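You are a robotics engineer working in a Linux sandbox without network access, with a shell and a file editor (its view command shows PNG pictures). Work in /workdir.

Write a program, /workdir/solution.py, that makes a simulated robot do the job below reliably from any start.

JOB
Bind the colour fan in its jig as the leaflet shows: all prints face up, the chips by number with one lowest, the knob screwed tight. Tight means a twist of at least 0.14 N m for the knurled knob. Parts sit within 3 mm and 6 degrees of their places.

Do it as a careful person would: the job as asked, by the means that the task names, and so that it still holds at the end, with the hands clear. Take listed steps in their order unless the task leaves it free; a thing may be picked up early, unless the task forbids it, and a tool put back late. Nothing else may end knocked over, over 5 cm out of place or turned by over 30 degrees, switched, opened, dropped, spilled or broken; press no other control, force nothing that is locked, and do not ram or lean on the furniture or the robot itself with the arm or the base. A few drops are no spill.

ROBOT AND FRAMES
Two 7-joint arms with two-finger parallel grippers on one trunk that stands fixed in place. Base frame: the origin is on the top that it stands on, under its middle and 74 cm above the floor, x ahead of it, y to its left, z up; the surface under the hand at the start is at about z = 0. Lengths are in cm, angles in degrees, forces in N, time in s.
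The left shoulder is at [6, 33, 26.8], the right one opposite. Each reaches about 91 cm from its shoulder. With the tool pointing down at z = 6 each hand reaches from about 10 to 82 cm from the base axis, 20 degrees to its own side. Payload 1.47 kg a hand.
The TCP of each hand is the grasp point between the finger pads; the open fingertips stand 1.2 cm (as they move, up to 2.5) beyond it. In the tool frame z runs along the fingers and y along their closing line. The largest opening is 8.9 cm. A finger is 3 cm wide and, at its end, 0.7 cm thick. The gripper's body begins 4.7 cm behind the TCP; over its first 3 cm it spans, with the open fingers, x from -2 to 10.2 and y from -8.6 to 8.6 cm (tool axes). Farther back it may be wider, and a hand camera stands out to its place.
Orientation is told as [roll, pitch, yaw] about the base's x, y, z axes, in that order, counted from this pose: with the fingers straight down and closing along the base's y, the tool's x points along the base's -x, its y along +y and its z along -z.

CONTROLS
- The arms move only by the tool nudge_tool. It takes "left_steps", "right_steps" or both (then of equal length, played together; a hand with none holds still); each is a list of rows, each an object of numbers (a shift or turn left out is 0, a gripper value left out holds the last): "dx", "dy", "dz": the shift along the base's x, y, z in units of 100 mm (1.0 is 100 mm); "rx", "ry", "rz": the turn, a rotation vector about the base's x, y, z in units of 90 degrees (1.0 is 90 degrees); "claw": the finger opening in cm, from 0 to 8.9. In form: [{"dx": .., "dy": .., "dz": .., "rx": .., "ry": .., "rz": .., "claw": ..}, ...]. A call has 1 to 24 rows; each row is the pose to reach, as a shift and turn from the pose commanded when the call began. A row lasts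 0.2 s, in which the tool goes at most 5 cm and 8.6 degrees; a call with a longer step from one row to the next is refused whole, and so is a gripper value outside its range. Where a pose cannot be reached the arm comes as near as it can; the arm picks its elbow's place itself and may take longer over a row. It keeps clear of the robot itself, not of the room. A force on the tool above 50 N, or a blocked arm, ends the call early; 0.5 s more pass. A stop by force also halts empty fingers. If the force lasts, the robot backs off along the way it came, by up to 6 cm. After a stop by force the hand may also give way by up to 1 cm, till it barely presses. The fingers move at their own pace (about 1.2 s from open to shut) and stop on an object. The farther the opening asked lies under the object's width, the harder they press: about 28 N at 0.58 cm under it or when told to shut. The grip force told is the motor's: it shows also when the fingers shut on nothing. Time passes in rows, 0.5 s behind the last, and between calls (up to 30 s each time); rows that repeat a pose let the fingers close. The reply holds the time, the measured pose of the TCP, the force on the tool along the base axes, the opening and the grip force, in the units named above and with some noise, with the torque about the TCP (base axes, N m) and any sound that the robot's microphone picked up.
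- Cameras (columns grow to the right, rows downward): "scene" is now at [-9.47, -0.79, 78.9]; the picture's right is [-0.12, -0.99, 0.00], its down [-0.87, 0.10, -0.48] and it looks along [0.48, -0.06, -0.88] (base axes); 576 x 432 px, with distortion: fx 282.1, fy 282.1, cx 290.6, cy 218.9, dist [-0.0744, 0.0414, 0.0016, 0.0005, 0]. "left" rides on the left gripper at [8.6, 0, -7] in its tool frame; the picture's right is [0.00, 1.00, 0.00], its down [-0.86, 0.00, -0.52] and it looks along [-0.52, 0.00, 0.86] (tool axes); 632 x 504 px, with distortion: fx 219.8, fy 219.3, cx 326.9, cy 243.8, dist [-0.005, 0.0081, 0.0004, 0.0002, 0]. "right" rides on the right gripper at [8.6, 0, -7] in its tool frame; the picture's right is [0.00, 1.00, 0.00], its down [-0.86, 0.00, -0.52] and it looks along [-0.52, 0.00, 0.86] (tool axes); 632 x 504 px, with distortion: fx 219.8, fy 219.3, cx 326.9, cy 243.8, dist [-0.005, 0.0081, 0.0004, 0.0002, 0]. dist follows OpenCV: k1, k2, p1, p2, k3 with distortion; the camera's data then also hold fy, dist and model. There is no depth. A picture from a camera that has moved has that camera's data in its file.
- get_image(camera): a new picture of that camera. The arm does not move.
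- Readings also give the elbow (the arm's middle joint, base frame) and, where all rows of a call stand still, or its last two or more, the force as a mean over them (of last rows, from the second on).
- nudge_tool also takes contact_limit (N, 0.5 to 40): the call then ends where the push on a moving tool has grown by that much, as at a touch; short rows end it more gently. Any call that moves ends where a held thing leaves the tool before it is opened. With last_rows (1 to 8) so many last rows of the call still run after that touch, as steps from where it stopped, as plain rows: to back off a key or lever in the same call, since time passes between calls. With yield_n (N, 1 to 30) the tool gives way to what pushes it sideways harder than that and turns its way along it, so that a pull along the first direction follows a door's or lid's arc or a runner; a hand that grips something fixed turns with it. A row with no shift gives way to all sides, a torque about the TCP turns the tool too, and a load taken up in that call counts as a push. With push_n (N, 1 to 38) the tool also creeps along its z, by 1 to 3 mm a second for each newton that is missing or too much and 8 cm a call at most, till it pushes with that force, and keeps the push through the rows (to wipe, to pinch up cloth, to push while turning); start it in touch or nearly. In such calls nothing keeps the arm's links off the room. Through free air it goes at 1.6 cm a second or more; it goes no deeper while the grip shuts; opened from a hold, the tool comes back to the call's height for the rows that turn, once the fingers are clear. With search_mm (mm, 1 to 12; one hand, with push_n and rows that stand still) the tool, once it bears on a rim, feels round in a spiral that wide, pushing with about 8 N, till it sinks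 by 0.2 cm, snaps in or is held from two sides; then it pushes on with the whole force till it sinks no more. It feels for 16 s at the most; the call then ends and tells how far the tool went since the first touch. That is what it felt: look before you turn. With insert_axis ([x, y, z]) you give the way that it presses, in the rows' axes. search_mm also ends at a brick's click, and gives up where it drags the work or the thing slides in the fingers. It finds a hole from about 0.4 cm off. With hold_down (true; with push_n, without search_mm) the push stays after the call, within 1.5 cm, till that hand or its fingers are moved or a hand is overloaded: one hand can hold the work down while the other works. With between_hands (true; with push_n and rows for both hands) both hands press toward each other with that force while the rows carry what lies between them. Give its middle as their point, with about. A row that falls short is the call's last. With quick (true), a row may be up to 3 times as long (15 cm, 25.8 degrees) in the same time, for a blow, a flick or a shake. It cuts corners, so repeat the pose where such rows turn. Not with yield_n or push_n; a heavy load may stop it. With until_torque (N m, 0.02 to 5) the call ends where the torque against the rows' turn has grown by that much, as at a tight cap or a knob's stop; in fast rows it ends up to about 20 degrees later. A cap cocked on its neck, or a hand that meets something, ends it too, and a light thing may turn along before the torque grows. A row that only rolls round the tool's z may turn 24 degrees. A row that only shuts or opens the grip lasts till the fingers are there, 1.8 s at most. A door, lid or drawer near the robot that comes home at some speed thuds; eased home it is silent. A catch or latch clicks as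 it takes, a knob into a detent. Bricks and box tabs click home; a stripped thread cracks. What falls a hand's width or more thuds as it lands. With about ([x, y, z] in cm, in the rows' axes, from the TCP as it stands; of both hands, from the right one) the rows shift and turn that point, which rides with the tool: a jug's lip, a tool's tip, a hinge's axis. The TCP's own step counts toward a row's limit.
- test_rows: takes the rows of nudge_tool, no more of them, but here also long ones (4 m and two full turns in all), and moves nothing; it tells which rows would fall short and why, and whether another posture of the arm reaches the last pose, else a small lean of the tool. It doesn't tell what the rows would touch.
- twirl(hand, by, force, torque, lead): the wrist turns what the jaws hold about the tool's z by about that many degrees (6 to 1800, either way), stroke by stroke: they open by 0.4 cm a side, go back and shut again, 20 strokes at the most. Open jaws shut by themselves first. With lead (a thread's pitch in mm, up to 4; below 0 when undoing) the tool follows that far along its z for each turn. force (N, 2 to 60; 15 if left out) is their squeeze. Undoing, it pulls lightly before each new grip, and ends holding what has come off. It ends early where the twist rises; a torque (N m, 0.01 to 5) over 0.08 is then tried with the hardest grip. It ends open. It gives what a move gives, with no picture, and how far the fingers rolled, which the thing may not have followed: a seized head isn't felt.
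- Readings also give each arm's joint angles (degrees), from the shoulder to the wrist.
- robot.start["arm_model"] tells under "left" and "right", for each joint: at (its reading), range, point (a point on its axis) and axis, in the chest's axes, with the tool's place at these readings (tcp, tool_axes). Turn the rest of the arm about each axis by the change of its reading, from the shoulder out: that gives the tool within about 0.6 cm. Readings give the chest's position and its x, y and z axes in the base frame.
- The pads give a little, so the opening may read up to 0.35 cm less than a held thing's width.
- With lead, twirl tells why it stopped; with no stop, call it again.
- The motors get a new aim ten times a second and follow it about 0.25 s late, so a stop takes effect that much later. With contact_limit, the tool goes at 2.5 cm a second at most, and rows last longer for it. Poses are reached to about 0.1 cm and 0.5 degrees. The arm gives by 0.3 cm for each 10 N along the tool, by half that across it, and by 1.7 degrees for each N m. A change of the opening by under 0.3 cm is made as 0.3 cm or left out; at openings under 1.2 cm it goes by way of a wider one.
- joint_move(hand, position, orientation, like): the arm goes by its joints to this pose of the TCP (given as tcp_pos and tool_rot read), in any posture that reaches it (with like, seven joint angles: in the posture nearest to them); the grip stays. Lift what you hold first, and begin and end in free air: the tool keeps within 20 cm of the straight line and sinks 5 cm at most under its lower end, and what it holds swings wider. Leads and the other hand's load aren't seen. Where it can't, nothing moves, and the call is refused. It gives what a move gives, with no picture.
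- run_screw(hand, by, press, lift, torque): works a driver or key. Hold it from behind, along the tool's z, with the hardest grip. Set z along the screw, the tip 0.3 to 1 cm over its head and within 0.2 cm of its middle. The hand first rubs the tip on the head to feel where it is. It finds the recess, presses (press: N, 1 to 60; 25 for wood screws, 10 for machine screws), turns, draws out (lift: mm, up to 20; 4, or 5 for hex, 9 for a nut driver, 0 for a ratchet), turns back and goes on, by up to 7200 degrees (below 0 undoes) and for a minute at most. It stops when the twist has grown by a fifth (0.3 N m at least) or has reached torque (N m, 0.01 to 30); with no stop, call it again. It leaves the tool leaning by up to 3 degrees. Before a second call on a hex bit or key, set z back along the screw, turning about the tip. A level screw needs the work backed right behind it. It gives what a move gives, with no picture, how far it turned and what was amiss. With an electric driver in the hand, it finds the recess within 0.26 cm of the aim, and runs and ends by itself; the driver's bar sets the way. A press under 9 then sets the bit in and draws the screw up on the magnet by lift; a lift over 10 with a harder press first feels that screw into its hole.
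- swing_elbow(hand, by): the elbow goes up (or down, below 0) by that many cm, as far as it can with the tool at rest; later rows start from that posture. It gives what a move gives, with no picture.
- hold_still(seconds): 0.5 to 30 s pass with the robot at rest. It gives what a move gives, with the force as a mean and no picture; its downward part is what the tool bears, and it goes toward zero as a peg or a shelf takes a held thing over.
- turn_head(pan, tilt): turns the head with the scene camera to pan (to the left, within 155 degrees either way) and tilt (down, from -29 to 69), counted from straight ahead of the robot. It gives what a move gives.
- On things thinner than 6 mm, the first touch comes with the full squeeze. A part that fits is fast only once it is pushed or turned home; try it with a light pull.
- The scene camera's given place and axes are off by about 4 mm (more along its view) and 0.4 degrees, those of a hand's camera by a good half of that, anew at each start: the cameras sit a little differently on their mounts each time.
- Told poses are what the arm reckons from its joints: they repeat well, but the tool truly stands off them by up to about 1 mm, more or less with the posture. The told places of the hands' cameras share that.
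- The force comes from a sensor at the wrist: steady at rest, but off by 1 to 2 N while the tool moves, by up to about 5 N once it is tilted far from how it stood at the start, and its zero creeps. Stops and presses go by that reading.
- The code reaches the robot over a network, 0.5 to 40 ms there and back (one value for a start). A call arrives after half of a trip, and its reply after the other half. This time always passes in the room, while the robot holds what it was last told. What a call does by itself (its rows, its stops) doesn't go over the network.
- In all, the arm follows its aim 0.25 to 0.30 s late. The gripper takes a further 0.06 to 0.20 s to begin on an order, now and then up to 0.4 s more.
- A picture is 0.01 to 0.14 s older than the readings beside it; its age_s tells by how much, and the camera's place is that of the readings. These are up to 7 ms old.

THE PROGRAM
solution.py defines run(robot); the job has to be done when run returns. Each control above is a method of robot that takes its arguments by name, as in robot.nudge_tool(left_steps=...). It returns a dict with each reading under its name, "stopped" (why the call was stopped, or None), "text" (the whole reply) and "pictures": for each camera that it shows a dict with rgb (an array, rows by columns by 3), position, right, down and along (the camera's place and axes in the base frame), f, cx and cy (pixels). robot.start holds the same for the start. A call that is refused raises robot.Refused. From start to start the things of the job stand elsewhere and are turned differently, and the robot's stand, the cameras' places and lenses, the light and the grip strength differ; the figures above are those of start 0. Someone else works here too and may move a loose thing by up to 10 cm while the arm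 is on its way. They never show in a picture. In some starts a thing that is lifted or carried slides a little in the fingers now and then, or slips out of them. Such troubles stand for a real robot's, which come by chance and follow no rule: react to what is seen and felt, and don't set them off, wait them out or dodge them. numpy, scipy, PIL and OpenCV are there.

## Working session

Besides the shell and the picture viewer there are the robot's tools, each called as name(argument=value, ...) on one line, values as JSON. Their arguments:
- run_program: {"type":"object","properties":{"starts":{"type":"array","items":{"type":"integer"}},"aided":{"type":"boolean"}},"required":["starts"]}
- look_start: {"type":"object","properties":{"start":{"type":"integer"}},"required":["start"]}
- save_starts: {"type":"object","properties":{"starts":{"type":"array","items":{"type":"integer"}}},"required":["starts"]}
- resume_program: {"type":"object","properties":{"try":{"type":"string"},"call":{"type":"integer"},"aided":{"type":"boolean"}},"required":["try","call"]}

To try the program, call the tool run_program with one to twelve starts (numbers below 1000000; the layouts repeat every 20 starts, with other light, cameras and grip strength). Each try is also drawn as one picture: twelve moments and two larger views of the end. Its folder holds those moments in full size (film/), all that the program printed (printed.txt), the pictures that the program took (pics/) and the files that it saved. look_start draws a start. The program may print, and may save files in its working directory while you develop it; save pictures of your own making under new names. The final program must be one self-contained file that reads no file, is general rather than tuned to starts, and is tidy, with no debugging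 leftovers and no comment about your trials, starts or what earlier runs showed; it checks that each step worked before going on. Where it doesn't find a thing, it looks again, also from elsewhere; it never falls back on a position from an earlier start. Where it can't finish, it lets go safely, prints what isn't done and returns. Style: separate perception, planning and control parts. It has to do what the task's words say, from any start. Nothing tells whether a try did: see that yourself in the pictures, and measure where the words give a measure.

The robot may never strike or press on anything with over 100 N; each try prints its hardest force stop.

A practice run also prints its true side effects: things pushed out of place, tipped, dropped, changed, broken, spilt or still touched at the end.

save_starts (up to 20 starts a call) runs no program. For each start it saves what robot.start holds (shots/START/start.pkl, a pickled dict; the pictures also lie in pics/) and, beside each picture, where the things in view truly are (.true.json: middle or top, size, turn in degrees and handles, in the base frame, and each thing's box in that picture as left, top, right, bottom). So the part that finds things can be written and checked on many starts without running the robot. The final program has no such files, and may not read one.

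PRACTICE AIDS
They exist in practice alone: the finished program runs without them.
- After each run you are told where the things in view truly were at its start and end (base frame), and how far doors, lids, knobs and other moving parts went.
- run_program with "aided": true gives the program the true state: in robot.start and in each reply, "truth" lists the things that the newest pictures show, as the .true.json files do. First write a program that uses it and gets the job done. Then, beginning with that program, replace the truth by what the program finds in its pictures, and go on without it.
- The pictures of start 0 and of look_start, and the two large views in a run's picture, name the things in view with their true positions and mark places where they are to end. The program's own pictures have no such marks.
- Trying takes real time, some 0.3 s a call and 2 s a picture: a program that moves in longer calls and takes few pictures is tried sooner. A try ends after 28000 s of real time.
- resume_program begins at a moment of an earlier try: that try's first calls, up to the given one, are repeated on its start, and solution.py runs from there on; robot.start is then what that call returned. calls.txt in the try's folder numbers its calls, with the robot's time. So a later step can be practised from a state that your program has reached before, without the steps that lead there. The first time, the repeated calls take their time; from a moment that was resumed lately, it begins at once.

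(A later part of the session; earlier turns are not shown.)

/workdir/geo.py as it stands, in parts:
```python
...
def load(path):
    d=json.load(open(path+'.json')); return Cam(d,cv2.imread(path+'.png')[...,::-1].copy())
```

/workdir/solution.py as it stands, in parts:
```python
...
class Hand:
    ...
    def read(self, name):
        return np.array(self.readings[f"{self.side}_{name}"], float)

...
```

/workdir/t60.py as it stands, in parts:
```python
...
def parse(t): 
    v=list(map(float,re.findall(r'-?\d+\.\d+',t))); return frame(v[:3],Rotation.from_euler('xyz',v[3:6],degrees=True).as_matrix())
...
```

run_program(starts=[76,77,78,79,80,81,82,83,84,85,94,114])

```text
start 76: the program ran to its end; ended at 806 s after 434 calls; force stops 0; side effects: none; picture: runs/049_start76/film.png
truly, at the start (base frame, cm): binding post middle [33.0, -33.6, 3.9], turned -10.0 degrees; back cover middle [34.2, 31.9, 2.2], turned -86.0 degrees; red chip middle [22.0, -21.2, 2.1], turned -83.0 degrees; orange chip middle [20.9, 17.8, 2.1], turned -86.0 degrees; yellow chip middle [36.1, -19.4, 2.1], turned -83.0 degrees; green chip middle [35.5, 12.2, 2.1], turned -86.0 degrees; teal chip middle [20.0, 31.0, 2.1], turned -86.0 degrees; blue chip middle [23.7, -34.3, 2.1], turned -83.0 degrees; purple chip middle [34.6, 25.4, 2.1], turned -86.0 degrees; pink chip middle [21.2, -14.7, 2.1], turned -83.0 degrees; brown chip middle [21.3, 11.2, 2.1], turned -86.0 degrees; grey chip middle [35.3, -12.9, 2.1], turned -83.0 degrees; silver chip middle [20.4, 24.4, 2.1], turned -86.0 degrees; white chip middle [35.1, 18.8, 2.1], turned -86.0 degrees; title cover middle [22.8, -27.8, 2.2], turned -83.0 degrees; nylon washer middle [34.0, -26.6, 2.1], turned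 -83.0 degrees
truly, at the end (base frame, cm): binding post middle [21.7, -1.0, 4.2], turned -3.0 degrees; back cover middle [25.7, -1.0, 2.1], turned -90.0 degrees; red chip middle [25.8, -1.0, 2.4], turned -90.0 degrees; orange chip middle [25.7, -1.0, 2.6], turned -90.0 degrees; yellow chip middle [25.7, -1.0, 2.9], turned -90.0 degrees; green chip middle [25.7, -1.0, 3.1], turned -90.0 degrees; teal chip middle [25.7, -1.0, 3.4], turned -90.0 degrees; blue chip middle [25.7, -1.0, 3.6], turned -90.0 degrees; purple chip middle [25.7, -1.0, 3.8], turned -90.0 degrees; pink chip middle [25.7, -1.0, 4.1], turned -90.0 degrees; brown chip middle [25.7, -1.1, 4.3], turned -90.0 degrees; grey chip middle [25.7, -0.9, 4.6], turned -90.0 degrees; silver chip middle [25.7, -1.0, 4.8], turned -90.0 degrees; white chip middle [25.7, -1.0, 5.1], turned -90.0 degrees; title cover middle [25.7, -1.0, 5.3], turned -90.0 degrees; nylon washer middle [21.7, -1.0, 5.7], turned -81.0 degrees
chip 9: it is not where it was seen
knob: it is not where it was seen
The fan is bound and the knob is tight.

start 77: the program ran to its end; ended at 757 s after 392 calls; force stops 0; side effects: none; picture: runs/049_start77/film.png
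truly, at the start (base frame, cm): binding post middle [35.2, -33.9, 3.9], turned -93.0 degrees; back cover middle [37.2, 31.9, 2.2], turned -85.0 degrees; red chip middle [24.1, -20.2, 2.1], turned -93.0 degrees; orange chip middle [24.1, 17.6, 2.1], turned -85.0 degrees; yellow chip middle [38.3, -20.8, 2.1], turned -93.0 degrees; green chip middle [38.8, 12.1, 2.1], turned -85.0 degrees; teal chip middle [23.0, 30.7, 2.1], turned -85.0 degrees; blue chip middle [23.5, -33.3, 2.1], turned -93.0 degrees; purple chip middle [37.7, 25.3, 2.1], turned -85.0 degrees; pink chip middle [24.4, -13.6, 2.1], turned -93.0 degrees; brown chip middle [24.6, 11.0, 2.1], turned -85.0 degrees; grey chip middle [38.6, -14.2, 2.1], turned -93.0 degrees; silver chip middle [23.6, 24.1, 2.1], turned -85.0 degrees; white chip middle [38.2, 18.7, 2.1], turned -85.0 degrees; title cover middle [23.8, -26.8, 2.2], turned -93.0 degrees; nylon washer middle [35.0, -27.5, 2.1], turned -93.0 degrees
truly, at the end (base frame, cm): binding post middle [26.7, -1.0, 4.2], turned -93.0 degrees; back cover middle [30.7, -1.0, 2.1], turned -90.0 degrees; red chip middle [30.7, -1.0, 2.4], turned -90.0 degrees; orange chip middle [30.7, -1.0, 2.6], turned -90.0 degrees; yellow chip middle [30.8, -1.0, 2.9], turned -90.0 degrees; green chip middle [30.7, -1.0, 3.1], turned -90.0 degrees; teal chip middle [30.7, -1.0, 3.4], turned -90.0 degrees; blue chip middle [30.7, -1.0, 3.6], turned -90.0 degrees; purple chip middle [30.7, -1.0, 3.8], turned -90.0 degrees; pink chip middle [30.7, -1.1, 4.1], turned -90.0 degrees; brown chip middle [30.7, -1.0, 4.3], turned -90.0 degrees; grey chip middle [30.7, -1.0, 4.6], turned -90.0 degrees; silver chip middle [30.7, -1.0, 4.8], turned -90.0 degrees; white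 chip middle [30.7, -1.0, 5.1], turned -90.0 degrees; title cover middle [30.7, -1.0, 5.3], turned -90.0 degrees; nylon washer middle [26.7, -1.0, 5.7], turned -94.0 degrees
The fan is bound and the knob is tight.

start 78: the program ran to its end; ended at 711 s after 363 calls; force stops 0; side effects: none; picture: runs/049_start78/film.png
truly, at the start (base frame, cm): binding post middle [33.2, -23.9, 3.9], turned -95.0 degrees; back cover middle [36.4, 43.2, 2.2], turned -101.0 degrees; red chip middle [22.8, -9.7, 2.1], turned -95.0 degrees; orange chip middle [19.9, 33.0, 2.1], turned -101.0 degrees; yellow chip middle [36.9, -11.0, 2.1], turned -95.0 degrees; green chip middle [32.6, 23.7, 2.1], turned -101.0 degrees; teal chip middle [22.5, 45.9, 2.1], turned -101.0 degrees; blue chip middle [21.6, -22.8, 2.1], turned -95.0 degrees; purple chip middle [35.1, 36.7, 2.1], turned -101.0 degrees; pink chip middle [23.4, -3.1, 2.1], turned -95.0 degrees; brown chip middle [18.6, 26.5, 2.1], turned -101.0 degrees; grey chip middle [37.5, -4.4, 2.1], turned -95.0 degrees; silver chip middle [21.2, 39.5, 2.1], turned -101.0 degrees; white chip middle [33.9, 30.2, 2.1], turned -101.0 degrees; title cover middle [22.2, -16.3, 2.2], turned -95.0 degrees; nylon washer middle [33.3, -17.5, 2.1], turned -95.0 degrees
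truly, at the end (base frame, cm): binding post middle [21.7, 9.0, 4.2], turned -93.0 degrees; back cover middle [25.7, 9.0, 2.1], turned -89.0 degrees; red chip middle [25.7, 9.0, 2.4], turned -90.0 degrees; orange chip middle [25.7, 9.0, 2.6], turned -90.0 degrees; yellow chip middle [25.7, 9.0, 2.9], turned -90.0 degrees; green chip middle [25.7, 9.0, 3.1], turned -91.0 degrees; teal chip middle [25.7, 9.0, 3.4], turned -90.0 degrees; blue chip middle [25.7, 9.0, 3.6], turned -90.0 degrees; purple chip middle [25.7, 9.1, 3.8], turned -90.0 degrees; pink chip middle [25.7, 9.1, 4.1], turned -90.0 degrees; brown chip middle [25.7, 9.0, 4.3], turned -90.0 degrees; grey chip middle [25.7, 9.0, 4.6], turned -90.0 degrees; silver chip middle [25.7, 9.0, 4.8], turned -90.0 degrees; white chip middle [25.7, 9.0, 5.1], turned -90.0 degrees; title cover middle [25.7, 9.0, 5.3], turned -90.0 degrees; nylon washer middle [21.7, 9.0, 5.7], turned -115.0 degrees
The fan is bound and the knob is tight.

start 79: the program ran to its end; ended at 705 s after 364 calls; force stops 0; side effects: none; picture: runs/049_start79/film.png
truly, at the start (base frame, cm): binding post middle [30.1, -32.2, 3.9], turned -107.0 degrees; back cover middle [37.2, 34.5, 2.2], turned -87.0 degrees; red chip middle [21.7, -20.3, 2.1], turned -88.0 degrees; orange chip middle [23.7, 20.6, 2.1], turned -87.0 degrees; yellow chip middle [35.9, -19.8, 2.1], turned -88.0 degrees; green chip middle [38.2, 14.7, 2.1], turned -87.0 degrees; teal chip middle [23.0, 33.8, 2.1], turned -87.0 degrees; blue chip middle [22.1, -33.5, 2.1], turned -88.0 degrees; purple chip middle [37.5, 27.9, 2.1], turned -87.0 degrees; pink chip middle [21.4, -13.7, 2.1], turned -88.0 degrees; brown chip middle [24.0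, 14.0, 2.1], turned -87.0 degrees; grey chip middle [35.6, -13.2, 2.1], turned -88.0 degrees; silver chip middle [23.4, 27.2, 2.1], turned -87.0 degrees; white chip middle [37.9, 21.3, 2.1], turned -87.0 degrees; title cover middle [21.9, -26.9, 2.2], turned -88.0 degrees; nylon washer middle [33.1, -26.7, 2.1], turned -88.0 degrees
truly, at the end (base frame, cm): binding post middle [21.7, -1.0, 4.2], turned -93.0 degrees; back cover middle [25.7, -1.0, 2.1], turned -90.0 degrees; red chip middle [25.8, -1.1, 2.4], turned -90.0 degrees; orange chip middle [25.7, -1.0, 2.6], turned -90.0 degrees; yellow chip middle [25.7, -1.0, 2.9], turned -90.0 degrees; green chip middle [25.7, -1.0, 3.1], turned -89.0 degrees; teal chip middle [25.7, -1.0, 3.4], turned -89.0 degrees; blue chip middle [25.7, -0.9, 3.6], turned -90.0 degrees; purple chip middle [25.7, -1.1, 3.8], turned -90.0 degrees; pink chip middle [25.7, -1.0, 4.1], turned -90.0 degrees; brown chip middle [25.7, -1.0, 4.3], turned -90.0 degrees; grey chip middle [25.7, -1.0, 4.6], turned -90.0 degrees; silver chip middle [25.7, -1.0, 4.8], turned -90.0 degrees; white chip middle [25.7, -1.0, 5.1], turned -90.0 degrees; title cover middle [25.7, -1.0, 5.3], turned -89.0 degrees; nylon washer middle [21.7, -1.0, 5.7], turned -87.0 degrees
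The fan is bound and the knob is tight.

start 80: the program ran to its end; ended at 724 s after 377 calls; force stops 0; side effects: none; picture: runs/049_start80/film.png
truly, at the start (base frame, cm): binding post middle [40.9, -38.5, 3.9], turned -88.0 degrees; back cover middle [40.2, 28.4, 2.2], turned -87.0 degrees; red chip middle [28.7, -25.8, 2.1], turned -88.0 degrees; orange chip middle [26.7, 14.5, 2.1], turned -87.0 degrees; yellow chip middle [42.9, -25.2, 2.1], turned -88.0 degrees; green chip middle [41.3, 8.6, 2.1], turned -87.0 degrees; teal chip middle [26.0, 27.7, 2.1], turned -87.0 degrees; blue chip middle [29.2, -39.0, 2.1], turned -88.0 degrees; purple chip middle [40.5, 21.8, 2.1], turned -87.0 degrees; pink chip middle [28.4, -19.2, 2.1], turned -88.0 degrees; brown chip middle [27.1, 7.9, 2.1], turned -87.0 degrees; grey chip middle [42.6, -18.6, 2.1], turned -88.0 degrees; silver chip middle [26.4, 21.1, 2.1], turned -87.0 degrees; white chip middle [40.9, 15.2, 2.1], turned -87.0 degrees; title cover middle [28.9, -32.4, 2.2], turned -88.0 degrees; nylon washer middle [40.1, -32.1, 2.1], turned -88.0 degrees
truly, at the end (base frame, cm): binding post middle [26.7, -6.0, 4.2], turned -93.0 degrees; back cover middle [30.6, -6.0, 2.1], turned -89.0 degrees; red chip middle [30.6, -6.0, 2.4], turned -89.0 degrees; orange chip middle [30.7, -6.0, 2.6], turned -90.0 degrees; yellow chip middle [30.7, -6.1, 2.9], turned -90.0 degrees; green chip middle [30.7, -6.0, 3.1], turned -90.0 degrees; teal chip middle [30.7, -6.0, 3.4], turned -90.0 degrees; blue chip middle [30.7, -6.1, 3.6], turned -90.0 degrees; purple chip middle [30.7, -6.0, 3.8], turned -90.0 degrees; pink chip middle [30.7, -6.0, 4.1], turned -90.0 degrees; brown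 chip middle [30.7, -6.1, 4.3], turned -90.0 degrees; grey chip middle [30.7, -6.1, 4.6], turned -90.0 degrees; silver chip middle [30.7, -6.1, 4.8], turned -90.0 degrees; white chip middle [30.7, -6.0, 5.1], turned -90.0 degrees; title cover middle [30.7, -6.1, 5.3], turned -90.0 degrees; nylon washer middle [26.7, -6.1, 5.7], turned -82.0 degrees
The fan is bound and the knob is tight.

start 81: the program ran to its end; ended at 799 s after 440 calls; force stops 0; side effects: none; picture: runs/049_start81/film.png
truly, at the start (base frame, cm): binding post middle [36.2, -28.5, 3.9], turned -90.0 degrees; back cover middle [38.2, 40.8, 2.2], turned -92.0 degrees; red chip middle [24.4, -15.4, 2.1], turned -90.0 degrees; orange chip middle [23.4, 28.2, 2.1], turned -92.0 degrees; yellow chip middle [38.6, -15.3, 2.1], turned -90.0 degrees; green chip middle [37.4, 21.0, 2.1], turned -92.0 degrees; teal chip middle [24.0, 41.4, 2.1], turned -92.0 degrees; blue chip middle [24.5, -28.6, 2.1], turned -90.0 degrees; purple chip middle [37.9, 34.2, 2.1], turned -92.0 degrees; pink chip middle [24.4, -8.8, 2.1], turned -90.0 degrees; brown chip middle [23.2, 21.6, 2.1], turned -92.0 degrees; grey chip middle [38.6, -8.7, 2.1], turned -90.0 degrees; silver chip middle [23.7, 34.8, 2.1], turned -92.0 degrees; white chip middle [37.6, 27.6, 2.1], turned -92.0 degrees; title cover middle [24.5, -22.0, 2.2], turned -90.0 degrees; nylon washer middle [35.7, -22.1, 2.1], turned -90.0 degrees
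truly, at the end (base frame, cm): binding post middle [21.7, 4.0, 4.2], turned -94.0 degrees; back cover middle [25.7, 4.0, 2.1], turned -90.0 degrees; red chip middle [25.7, 4.0, 2.4], turned -90.0 degrees; orange chip middle [25.7, 4.0, 2.6], turned -90.0 degrees; yellow chip middle [25.7, 3.9, 2.9], turned -90.0 degrees; green chip middle [25.7, 4.0, 3.1], turned -90.0 degrees; teal chip middle [25.7, 4.0, 3.4], turned -90.0 degrees; blue chip middle [25.7, 4.0, 3.6], turned -90.0 degrees; purple chip middle [25.7, 4.0, 3.8], turned -90.0 degrees; pink chip middle [25.7, 4.0, 4.1], turned -90.0 degrees; brown chip middle [25.7, 4.0, 4.3], turned -90.0 degrees; grey chip middle [25.7, 4.0, 4.6], turned -90.0 degrees; silver chip middle [25.7, 4.0, 4.8], turned -90.0 degrees; white chip middle [25.7, 4.0, 5.1], turned -90.0 degrees; title cover middle [25.7, 4.0, 5.3], turned -90.0 degrees; nylon washer middle [21.7, 4.0, 5.7], turned -89.0 degrees
chip 12: it slipped out of the fingers
The fan is bound and the knob is tight.

start 82: the program ran to its end; ended at 743 s after 393 calls; force stops 0; side effects: none; picture: runs/049_start82/film.png
truly, at the start (base frame, cm): binding post middle [30.7, -38.7, 3.9], turned -37.0 degrees; back cover middle [34.5, 28.5, 2.2], turned -93.0 degrees; red chip middle [23.7, -27.3, 2.1], turned -97.0 degrees; orange chip middle [19.7, 16.1, 2.1], turned -93.0 degrees; yellow chip middle [37.8, -29.0, 2.1], turned -97.0 degrees; green chip middle [33.5, 8.8, 2.1], turned -93.0 degrees; teal chip middle [20.4, 29.3, 2.1], turned -93.0 degrees; blue chip middle [22.1, -40.4, 2.1], turned -97.0 degrees; purple chip middle [34.2, 22.0, 2.1], turned -93.0 degrees; pink chip middle [24.5, -20.7, 2.1], turned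 -97.0 degrees; brown chip middle [19.4, 9.5, 2.1], turned -93.0 degrees; grey chip middle [38.6, -22.4, 2.1], turned -97.0 degrees; silver chip middle [20.0, 22.7, 2.1], turned -93.0 degrees; white chip middle [33.9, 15.4, 2.1], turned -93.0 degrees; title cover middle [22.9, -33.9, 2.2], turned -97.0 degrees; nylon washer middle [34.0, -35.4, 2.1], turned -97.0 degrees
truly, at the end (base frame, cm): binding post middle [21.7, -6.0, 4.2], turned -4.0 degrees; back cover middle [25.7, -6.0, 2.1], turned -90.0 degrees; red chip middle [25.8, -6.0, 2.4], turned -90.0 degrees; orange chip middle [25.8, -6.0, 2.6], turned -90.0 degrees; yellow chip middle [25.7, -6.0, 2.9], turned -90.0 degrees; green chip middle [25.7, -6.0, 3.1], turned -90.0 degrees; teal chip middle [25.7, -6.0, 3.4], turned -90.0 degrees; blue chip middle [25.8, -6.0, 3.6], turned -90.0 degrees; purple chip middle [25.7, -6.0, 3.8], turned -90.0 degrees; pink chip middle [25.6, -5.9, 4.1], turned -90.0 degrees; brown chip middle [25.7, -6.0, 4.3], turned -89.0 degrees; grey chip middle [25.7, -6.0, 4.6], turned -89.0 degrees; silver chip middle [25.7, -6.0, 4.8], turned -91.0 degrees; white chip middle [25.7, -6.0, 5.1], turned -90.0 degrees; title cover middle [25.7, -5.9, 5.3], turned -89.0 degrees; nylon washer middle [21.7, -6.0, 5.7], turned -98.0 degrees
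The fan is bound and the knob is tight.

start 83: the program ran to its end; ended at 803 s after 418 calls; force stops 0; side effects: none; picture: runs/049_start83/film.png
truly, at the start (base frame, cm): binding post middle [41.0, -28.4, 3.9], turned -90.0 degrees; back cover middle [38.7, 37.5, 2.2], turned -86.0 degrees; red chip middle [29.3, -15.2, 2.1], turned -90.0 degrees; orange chip middle [25.3, 23.4, 2.1], turned -86.0 degrees; yellow chip middle [43.5, -15.2, 2.1], turned -90.0 degrees; green chip middle [39.9, 17.7, 2.1], turned -86.0 degrees; teal chip middle [24.5, 36.6, 2.1], turned -86.0 degrees; blue chip middle [29.3, -28.4, 2.1], turned -90.0 degrees; purple chip middle [39.1, 30.9, 2.1], turned -86.0 degrees; pink chip middle [29.3, -8.6, 2.1], turned -90.0 degrees; brown chip middle [25.8, 16.8, 2.1], turned -86.0 degrees; grey chip middle [43.5, -8.6, 2.1], turned -90.0 degrees; silver chip middle [24.9, 30.0, 2.1], turned -86.0 degrees; white chip middle [39.5, 24.3, 2.1], turned -86.0 degrees; title cover middle [29.3, -21.8, 2.2], turned -90.0 degrees; nylon washer middle [40.5, -22.0, 2.1], turned -90.0 degrees
truly, at the end (base frame, cm): binding post middle [26.7, 4.0, 4.2], turned -91.0 degrees; back cover middle [30.6, 4.0, 2.1], turned -90.0 degrees; red chip middle [30.7, 4.0, 2.4], turned -90.0 degrees; orange chip middle [30.7, 4.0, 2.6], turned -90.0 degrees; yellow chip middle [30.7, 4.0, 2.9], turned -90.0 degrees; green chip middle [30.7, 4.1, 3.1], turned -90.0 degrees; teal chip middle [30.7, 4.0, 3.4], turned -90.0 degrees; blue chip middle [30.7, 3.9, 3.6], turned -90.0 degrees; purple chip middle [30.7, 4.1, 3.8], turned -90.0 degrees; pink chip middle [30.7, 4.0, 4.1], turned -90.0 degrees; brown chip middle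 [30.7, 4.0, 4.3], turned -90.0 degrees; grey chip middle [30.7, 4.0, 4.6], turned -90.0 degrees; silver chip middle [30.7, 4.0, 4.8], turned -90.0 degrees; white chip middle [30.7, 4.0, 5.1], turned -90.0 degrees; title cover middle [30.7, 4.0, 5.3], turned -90.0 degrees; nylon washer middle [26.7, 4.0, 5.7], turned -89.0 degrees
The fan is bound and the knob is tight.

start 84: the program ran to its end; ended at 894 s after 470 calls; force stops 0; side effects: none; picture: runs/049_start84/film.png
truly, at the start (base frame, cm): binding post middle [37.4, -31.4, 3.9], turned 83.0 degrees; back cover middle [36.6, 27.5, 2.2], turned -90.0 degrees; red chip middle [29.5, -25.3, 2.1], turned -90.0 degrees; orange chip middle [22.4, 14.2, 2.1], turned -90.0 degrees; yellow chip middle [43.7, -25.3, 2.1], turned -90.0 degrees; green chip middle [36.7, 7.7, 2.1], turned -90.0 degrees; teal chip middle [22.4, 27.4, 2.1], turned -90.0 degrees; blue chip middle [29.5, -38.5, 2.1], turned -90.0 degrees; purple chip middle [36.6, 20.9, 2.1], turned -90.0 degrees; pink chip middle [29.5, -18.7, 2.1], turned -90.0 degrees; brown chip middle [22.5, 7.6, 2.1], turned -90.0 degrees; grey chip middle [43.7, -18.7, 2.1], turned -90.0 degrees; silver chip middle [22.4, 20.8, 2.1], turned -90.0 degrees; white chip middle [36.6, 14.3, 2.1], turned -90.0 degrees; title cover middle [29.5, -31.9, 2.2], turned -90.0 degrees; nylon washer middle [40.7, -32.1, 2.1], turned -90.0 degrees
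truly, at the end (base frame, cm): binding post middle [26.7, -6.0, 4.2], turned 88.0 degrees; back cover middle [30.7, -6.0, 2.1], turned -90.0 degrees; red chip middle [30.7, -6.0, 2.4], turned -90.0 degrees; orange chip middle [30.6, -6.0, 2.6], turned -89.0 degrees; yellow chip middle [30.7, -5.9, 2.9], turned -90.0 degrees; green chip middle [30.7, -6.0, 3.1], turned -90.0 degrees; teal chip middle [30.7, -6.0, 3.4], turned -90.0 degrees; blue chip middle [30.7, -6.0, 3.6], turned -90.0 degrees; purple chip middle [30.7, -6.0, 3.8], turned -90.0 degrees; pink chip middle [30.7, -6.0, 4.1], turned -90.0 degrees; brown chip middle [30.7, -6.0, 4.3], turned -90.0 degrees; grey chip middle [30.7, -6.0, 4.6], turned -90.0 degrees; silver chip middle [30.7, -6.0, 4.8], turned -90.0 degrees; white chip middle [30.7, -5.9, 5.1], turned -90.0 degrees; title cover middle [30.7, -6.0, 5.3], turned -90.0 degrees; nylon washer middle [26.7, -6.0, 5.7], turned -93.0 degrees
back cover: it does not lie in its place
knob: the fingers did not get hold of it
The fan is bound and the knob is tight.

start 85: the program ran to its end; ended at 805 s after 411 calls; force stops 0; side effects: none; picture: runs/049_start85/film.png
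truly, at the start (base frame, cm): binding post middle [41.0, -33.4, 3.9], turned -90.0 degrees; back cover middle [37.8, 34.5, 2.2], turned -81.0 degrees; red chip middle [29.3, -20.2, 2.1], turned -90.0 degrees; orange chip middle [25.8, 19.2, 2.1], turned -81.0 degrees; yellow chip middle [43.5, -20.2, 2.1], turned -90.0 degrees; green chip middle [40.9, 14.9, 2.1], turned -81.0 degrees; teal chip middle [23.7, 32.3, 2.1], turned -81.0 degrees; blue chip middle [29.3, -33.4, 2.1], turned -90.0 degrees; purple chip middle [38.8, 28.0, 2.1], turned -81.0 degrees; pink chip middle [29.3, -13.6, 2.1], turned -90.0 degrees; brown chip middle [26.8, 12.7, 2.1], turned -81.0 degrees; grey chip middle [43.5, -13.6, 2.1], turned -90.0 degrees; silver chip middle [24.8, 25.8, 2.1], turned -81.0 degrees; white chip middle [39.8, 21.5, 2.1], turned -81.0 degrees; title cover middle [29.3, -26.8, 2.2], turned -90.0 degrees; nylon washer middle [40.5, -27.0, 2.1], turned -90.0 degrees
truly, at the end (base frame, cm): binding post middle [26.7, -1.0, 4.2], turned -93.0 degrees; back cover middle [30.7, -1.0, 2.1], turned -90.0 degrees; red chip middle [30.7, -0.9, 2.4], turned -90.0 degrees; orange chip middle [30.7, -1.0, 2.6], turned -90.0 degrees; yellow chip middle [30.7, -1.0, 2.9], turned -90.0 degrees; green chip middle [30.7, -1.0, 3.1], turned -89.0 degrees; teal chip middle [30.7, -1.0, 3.4], turned -90.0 degrees; blue chip middle [30.7, -1.0, 3.6], turned -90.0 degrees; purple chip middle [30.7, -1.0, 3.8], turned -90.0 degrees; pink chip middle [30.7, -1.0, 4.1], turned -90.0 degrees; brown chip middle [30.7, -1.0, 4.3], turned -90.0 degrees; grey chip middle [30.7, -1.0, 4.6], turned -90.0 degrees; silver chip middle [30.7, -1.0, 4.8], turned -90.0 degrees; white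 chip middle [30.7, -0.9, 5.1], turned -90.0 degrees; title cover middle [30.7, -1.0, 5.3], turned -90.0 degrees; nylon washer middle [26.7, -1.0, 5.7], turned -91.0 degrees
chip 2: it slipped out of the fingers
chip 4: it slipped out of the fingers
The fan is bound and the knob is tight.

start 94: the program ran to its end; ended at 1335 s after 674 calls; force stops 0; side effects: none; picture: runs/049_start94/film.png
truly, at the start (base frame, cm): binding post middle [29.0, -27.7, 3.9], turned 53.0 degrees; back cover middle [37.8, 38.7, 2.2], turned -102.0 degrees; red chip middle [18.3, -16.6, 2.1], turned -87.0 degrees; orange chip middle [21.1, 28.7, 2.1], turned -102.0 degrees; yellow chip middle [32.5, -15.8, 2.1], turned -87.0 degrees; green chip middle [33.6, 19.3, 2.1], turned -102.0 degrees; teal chip middle [23.9, 41.6, 2.1], turned -102.0 degrees; blue chip middle [19.0, -29.8, 2.1], turned -87.0 degrees; purple chip middle [36.4, 32.2, 2.1], turned -102.0 degrees; pink chip middle [18.0, -10.0, 2.1], turned -87.0 degrees; brown chip middle [19.8, 22.3, 2.1], turned -102.0 degrees; grey chip middle [32.2, -9.2, 2.1], turned -87.0 degrees; silver chip middle [22.5, 35.2, 2.1], turned -102.0 degrees; white chip middle [35.0, 25.8, 2.1], turned -102.0 degrees; title cover middle [18.7, -23.2, 2.2], turned -87.0 degrees; nylon washer middle [29.9, -22.8, 2.1], turned -87.0 degrees
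truly, at the end (base frame, cm): binding post middle [21.7, 4.0, 4.2], turned -3.0 degrees; back cover middle [25.7, 4.1, 2.1], turned -90.0 degrees; red chip middle [25.8, 4.0, 2.4], turned -90.0 degrees; orange chip middle [25.7, 4.0, 2.6], turned -91.0 degrees; yellow chip middle [25.7, 4.0, 2.9], turned -91.0 degrees; green chip middle [25.6, 4.0, 3.1], turned -90.0 degrees; teal chip middle [25.7, 4.0, 3.4], turned -90.0 degrees; blue chip middle [25.7, 4.0, 3.6], turned -90.0 degrees; purple chip middle [25.7, 3.9, 3.8], turned -90.0 degrees; pink chip middle [25.7, 4.0, 4.1], turned -90.0 degrees; brown chip middle [25.7, 4.0, 4.3], turned -90.0 degrees; grey chip middle [25.7, 4.0, 4.6], turned -90.0 degrees; silver chip middle [25.7, 4.0, 4.8], turned -90.0 degrees; white chip middle [25.7, 4.0, 5.1], turned -90.0 degrees; title cover middle [25.7, 4.0, 5.3], turned -90.0 degrees; nylon washer middle [21.7, 4.0, 5.7], turned -91.0 degrees
post: it slipped out of the fingers
post: the fingers did not get hold of it
post: the fingers did not get hold of it
post: the fingers did not get hold of it
chip 1: it is not where it was seen
chip 3: it is not where it was seen
chip 6: it is not where it was seen
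chip 8: it is not where it was seen
chip 10: it is not where it was seen
title cover: it is not where it was seen
The fan is bound and the knob is tight.

start 114: the program ran to its end; ended at 896 s after 486 calls; force stops 0; side effects: none; picture: runs/049_start114/film.png
truly, at the start (base frame, cm): binding post middle [29.0, -27.7, 3.9], turned 53.0 degrees; back cover middle [37.8, 38.7, 2.2], turned -102.0 degrees; red chip middle [18.3, -16.6, 2.1], turned -87.0 degrees; orange chip middle [21.1, 28.7, 2.1], turned -102.0 degrees; yellow chip middle [32.5, -15.8, 2.1], turned -87.0 degrees; green chip middle [33.6, 19.3, 2.1], turned -102.0 degrees; teal chip middle [23.9, 41.6, 2.1], turned -102.0 degrees; blue chip middle [19.0, -29.7, 2.1], turned -87.0 degrees; purple chip middle [36.4, 32.2, 2.1], turned -102.0 degrees; pink chip middle [18.0, -10.0, 2.1], turned -87.0 degrees; brown chip middle [19.7, 22.3, 2.1], turned -102.0 degrees; grey chip middle [32.2, -9.2, 2.1], turned -87.0 degrees; silver chip middle [22.5, 35.2, 2.1], turned -102.0 degrees; white chip middle [35.0, 25.8, 2.1], turned -102.0 degrees; title cover middle [18.7, -23.2, 2.2], turned -87.0 degrees; nylon washer middle [29.9, -22.8, 2.1], turned -87.0 degrees
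truly, at the end (base frame, cm): binding post middle [21.7, 4.0, 4.2], turned 176.0 degrees; back cover middle [25.7, 4.0, 2.1], turned -90.0 degrees; red chip middle [25.7, 4.0, 2.4], turned -90.0 degrees; orange chip middle [25.7, 4.0, 2.6], turned -90.0 degrees; yellow chip middle [25.7, 4.0, 2.9], turned -90.0 degrees; green chip middle [25.7, 4.0, 3.1], turned -90.0 degrees; teal chip middle [25.7, 4.1, 3.4], turned -90.0 degrees; blue chip middle [25.7, 4.0, 3.6], turned -89.0 degrees; purple chip middle [25.7, 4.0, 3.8], turned -90.0 degrees; pink chip middle [25.7, 4.0, 4.1], turned -89.0 degrees; brown chip middle [25.7, 4.0, 4.3], turned -89.0 degrees; grey chip middle [25.7, 4.0, 4.6], turned -90.0 degrees; silver chip middle [25.7, 4.0, 4.8], turned -90.0 degrees; white chip middle [25.7, 4.1, 5.1], turned -90.0 degrees; title cover middle [25.7, 4.1, 5.3], turned -90.0 degrees; nylon washer middle [21.7, 4.0, 5.7], turned -85.0 degrees
post: it does not go down in its place
chip 6: it has slid too far in the fingers
chip 6: the hands cannot get at it
The fan is bound and the knob is tight.
```

```bash
cd /workdir && cmp solution.py runs/049_start76/solution.py && echo "solution.py = the build tried" && cp solution.py solution_final_049.py && python3 - <<'E'
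import glob,json,cv2,numpy as np
J={76:(21.7,-1),77:(26.7,-1),78:(21.7,9),79:(21.7,-1),80:(26.7,-6),81:(21.7,4),82:(21.7,-6),83:(26.7,4),84:(26.7,-6),85:(26.7,-1),94:(21.7,4),114:(21.7,4)}
ims=[]
for s,(x,y) in J.items():
    f=sorted(glob.glob(f'runs/049_start{s}/pics/*.png'))[-1]; d=json.load(open(f[:-3]+'json')); im=cv2.imread(f)
    def pr(p):
        q=np.array(p)-d['position']; z=q@d['along']; return np.array([d['cx']+d['f']*(q@d['right'])/z, d['cy']+d['f']*(q@d['down'])/z])
    c=pr((x+2.5,y,5.5)).round().astype(int); o=np.maximum(c-(110,130),0)
    crop=cv2.resize(im[o[1]:o[1]+240,o[0]:o[0]+220],None,fx=1.3,fy=1.3,interpolation=cv2.INTER_CUBIC)
    for a in np.linspace(0,2*np.pi,16,endpoint=False):
        q=((pr((x+1.2*np.cos(a),y+1.2*np.sin(a),7.25))-o+.5)*1.3).astype(int); cv2.circle(crop,tuple(map(int,q)),1,(0,255,0),-1)
    cv2.putText(crop,str(s),(4,18),0,.6,(0,255,255),2); ims.append(cv2.resize(crop,(286,312)))
cv2.imwrite('/tmp/knobs049.png',np.vstack([np.hstack(ims[i:i+4]) for i in (0,4,8)]))
E
for s in 76 77 78 79 80 81 82 83 84 85 94 114; do echo -n "$s: "; grep -B1 twirl runs/049_start$s/calls.txt | awk '$4!=""{if($4=="twirl")printf "%.0f ", $2-p; p=$2}'; echo -n "| "; done; echo; grep -h twirl runs/034_start4[0-2]/log.txt | tail -3 | cut -c1-520
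```

```text
solution.py = the build tried
76: 50 50 56 12 | 77: 49 52 60 12 | 78: 49 50 50 12 15 | 79: 50 50 50 14 12 | 80: 51 51 59 12 | 81: 48 49 49 12 12 | 82: 51 51 51 12 12 | 83: 49 50 51 13 12 | 84: 49 50 56 12 | 85: 50 51 51 13 15 | 94: 50 50 50 13 12 | 114: 51 50 50 12 14 | 
  #408 r twirl {'by': 720, 'torque': 0.2, 'lead': 1.25, 'force': 15} t 735.5 21.62 -6.07 8.47 | -0.9 -0.3 178.4 F 0.0 -0.1 0.1 Tz 0.01 gap 3.56 0.0 q 29 -18 33 160 18 37 48   fingers rolled: 720.0 strokes: 6
  #410 r twirl {'by': 720, 'torque': 0.2, 'lead': 1.25, 'force': 15} t 748.3 21.64 -5.97 8.46 | 0.0 0.1 166.0 F 0.0 0.1 0.1 Tz 0.01 gap 3.56 0.1 q 26 -18 37 159 18 37 61 STOP the twist at the wrist rose to the torque asked for fingers rolled: 2.0 strokes: 2 stopped: the twist at the wrist rose to the torque asked for
  #411 r twirl {'by': 720, 'torque': 0.2, 'lead': 1.25, 'force': 15} t 760.2 21.65 -5.99 8.44 | 0.1 0.3 154.9 F 0.4 0.1 -0.1 Tz 0.0 gap 3.61 0.0 q 24 -19 39 159 19 37 71 STOP the twist at the wrist rose to the torque asked for fingers rolled: 1.0 strokes: 2 stopped: the twist at the wrist rose to the torque asked for
```

View /tmp/knobs049.png

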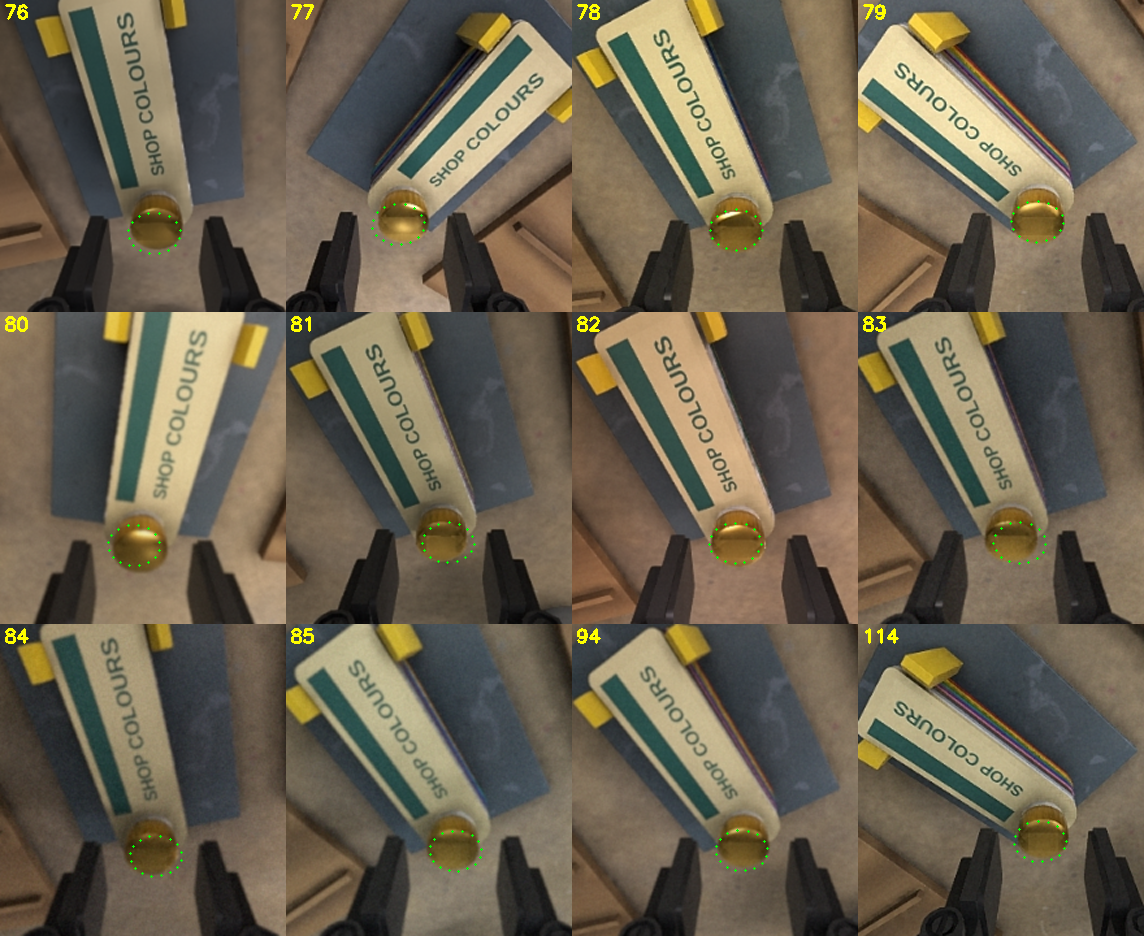

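View /workdir/runs/049_start94/film.png

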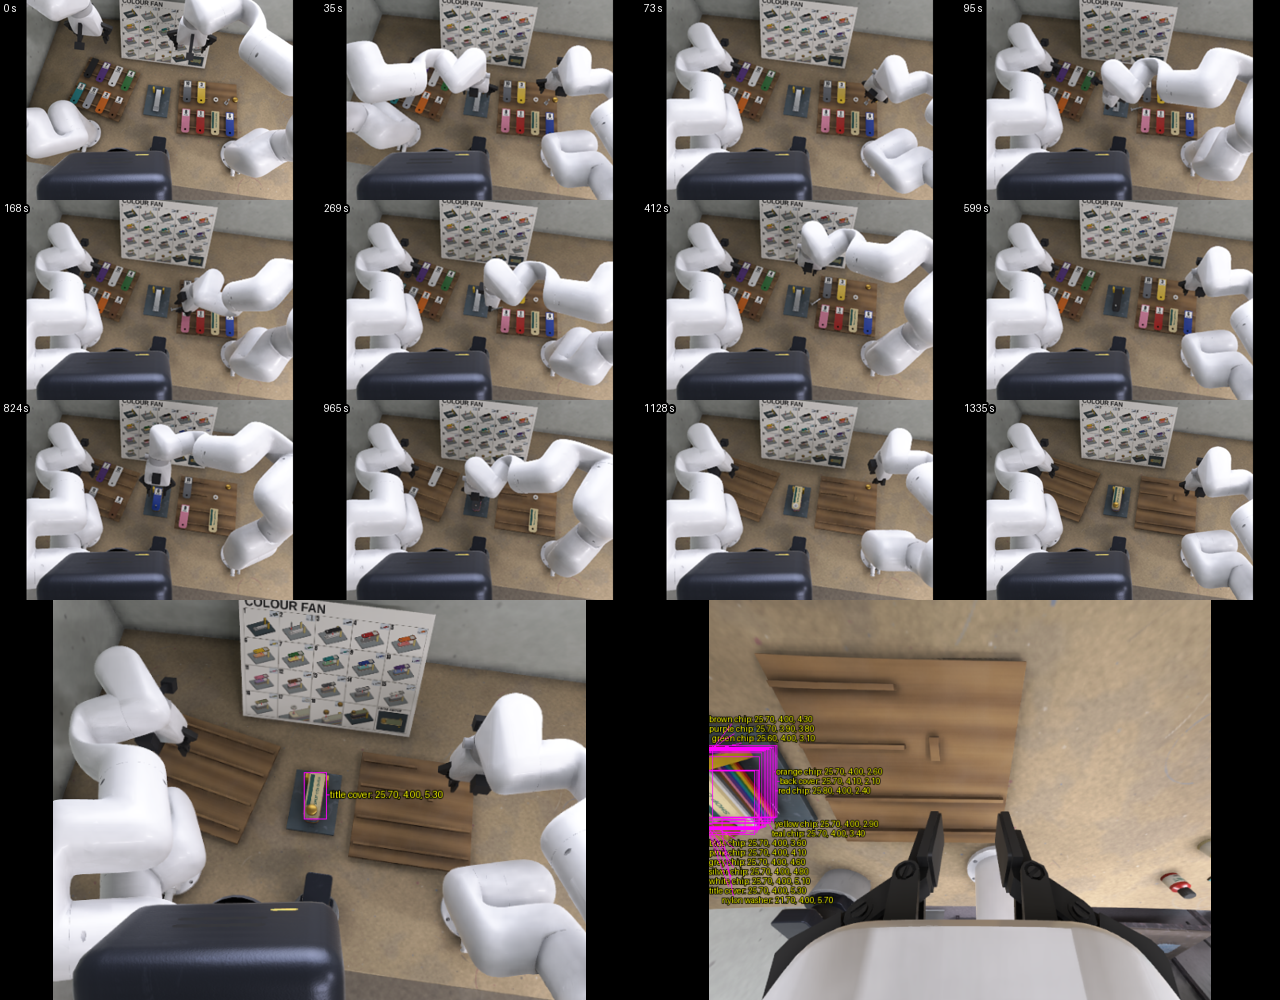

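```bash
cd /workdir && md5sum solution.py solution_final_049.py runs/049_*/solution.py && python3 -c "import ast;ast.parse(open('solution.py').read());print('parses')" && wc -l solution.py && grep -nE "open\(|np\.load|imread|imwrite|pickle|truth" solution.py | head
```

```text
e443c6085322878aaab413932000ece2  solution.py
e443c6085322878aaab413932000ece2  solution_final_049.py
e443c6085322878aaab413932000ece2  runs/049_start114/solution.py
e443c6085322878aaab413932000ece2  runs/049_start76/solution.py
e443c6085322878aaab413932000ece2  runs/049_start77/solution.py
e443c6085322878aaab413932000ece2  runs/049_start78/solution.py
e443c6085322878aaab413932000ece2  runs/049_start79/solution.py
e443c6085322878aaab413932000ece2  runs/049_start80/solution.py
e443c6085322878aaab413932000ece2  runs/049_start81/solution.py
e443c6085322878aaab413932000ece2  runs/049_start82/solution.py
e443c6085322878aaab413932000ece2  runs/049_start83/solution.py
e443c6085322878aaab413932000ece2  runs/049_start84/solution.py
e443c6085322878aaab413932000ece2  runs/049_start85/solution.py
e443c6085322878aaab413932000ece2  runs/049_start94/solution.py
parses
2147 solution.py
```

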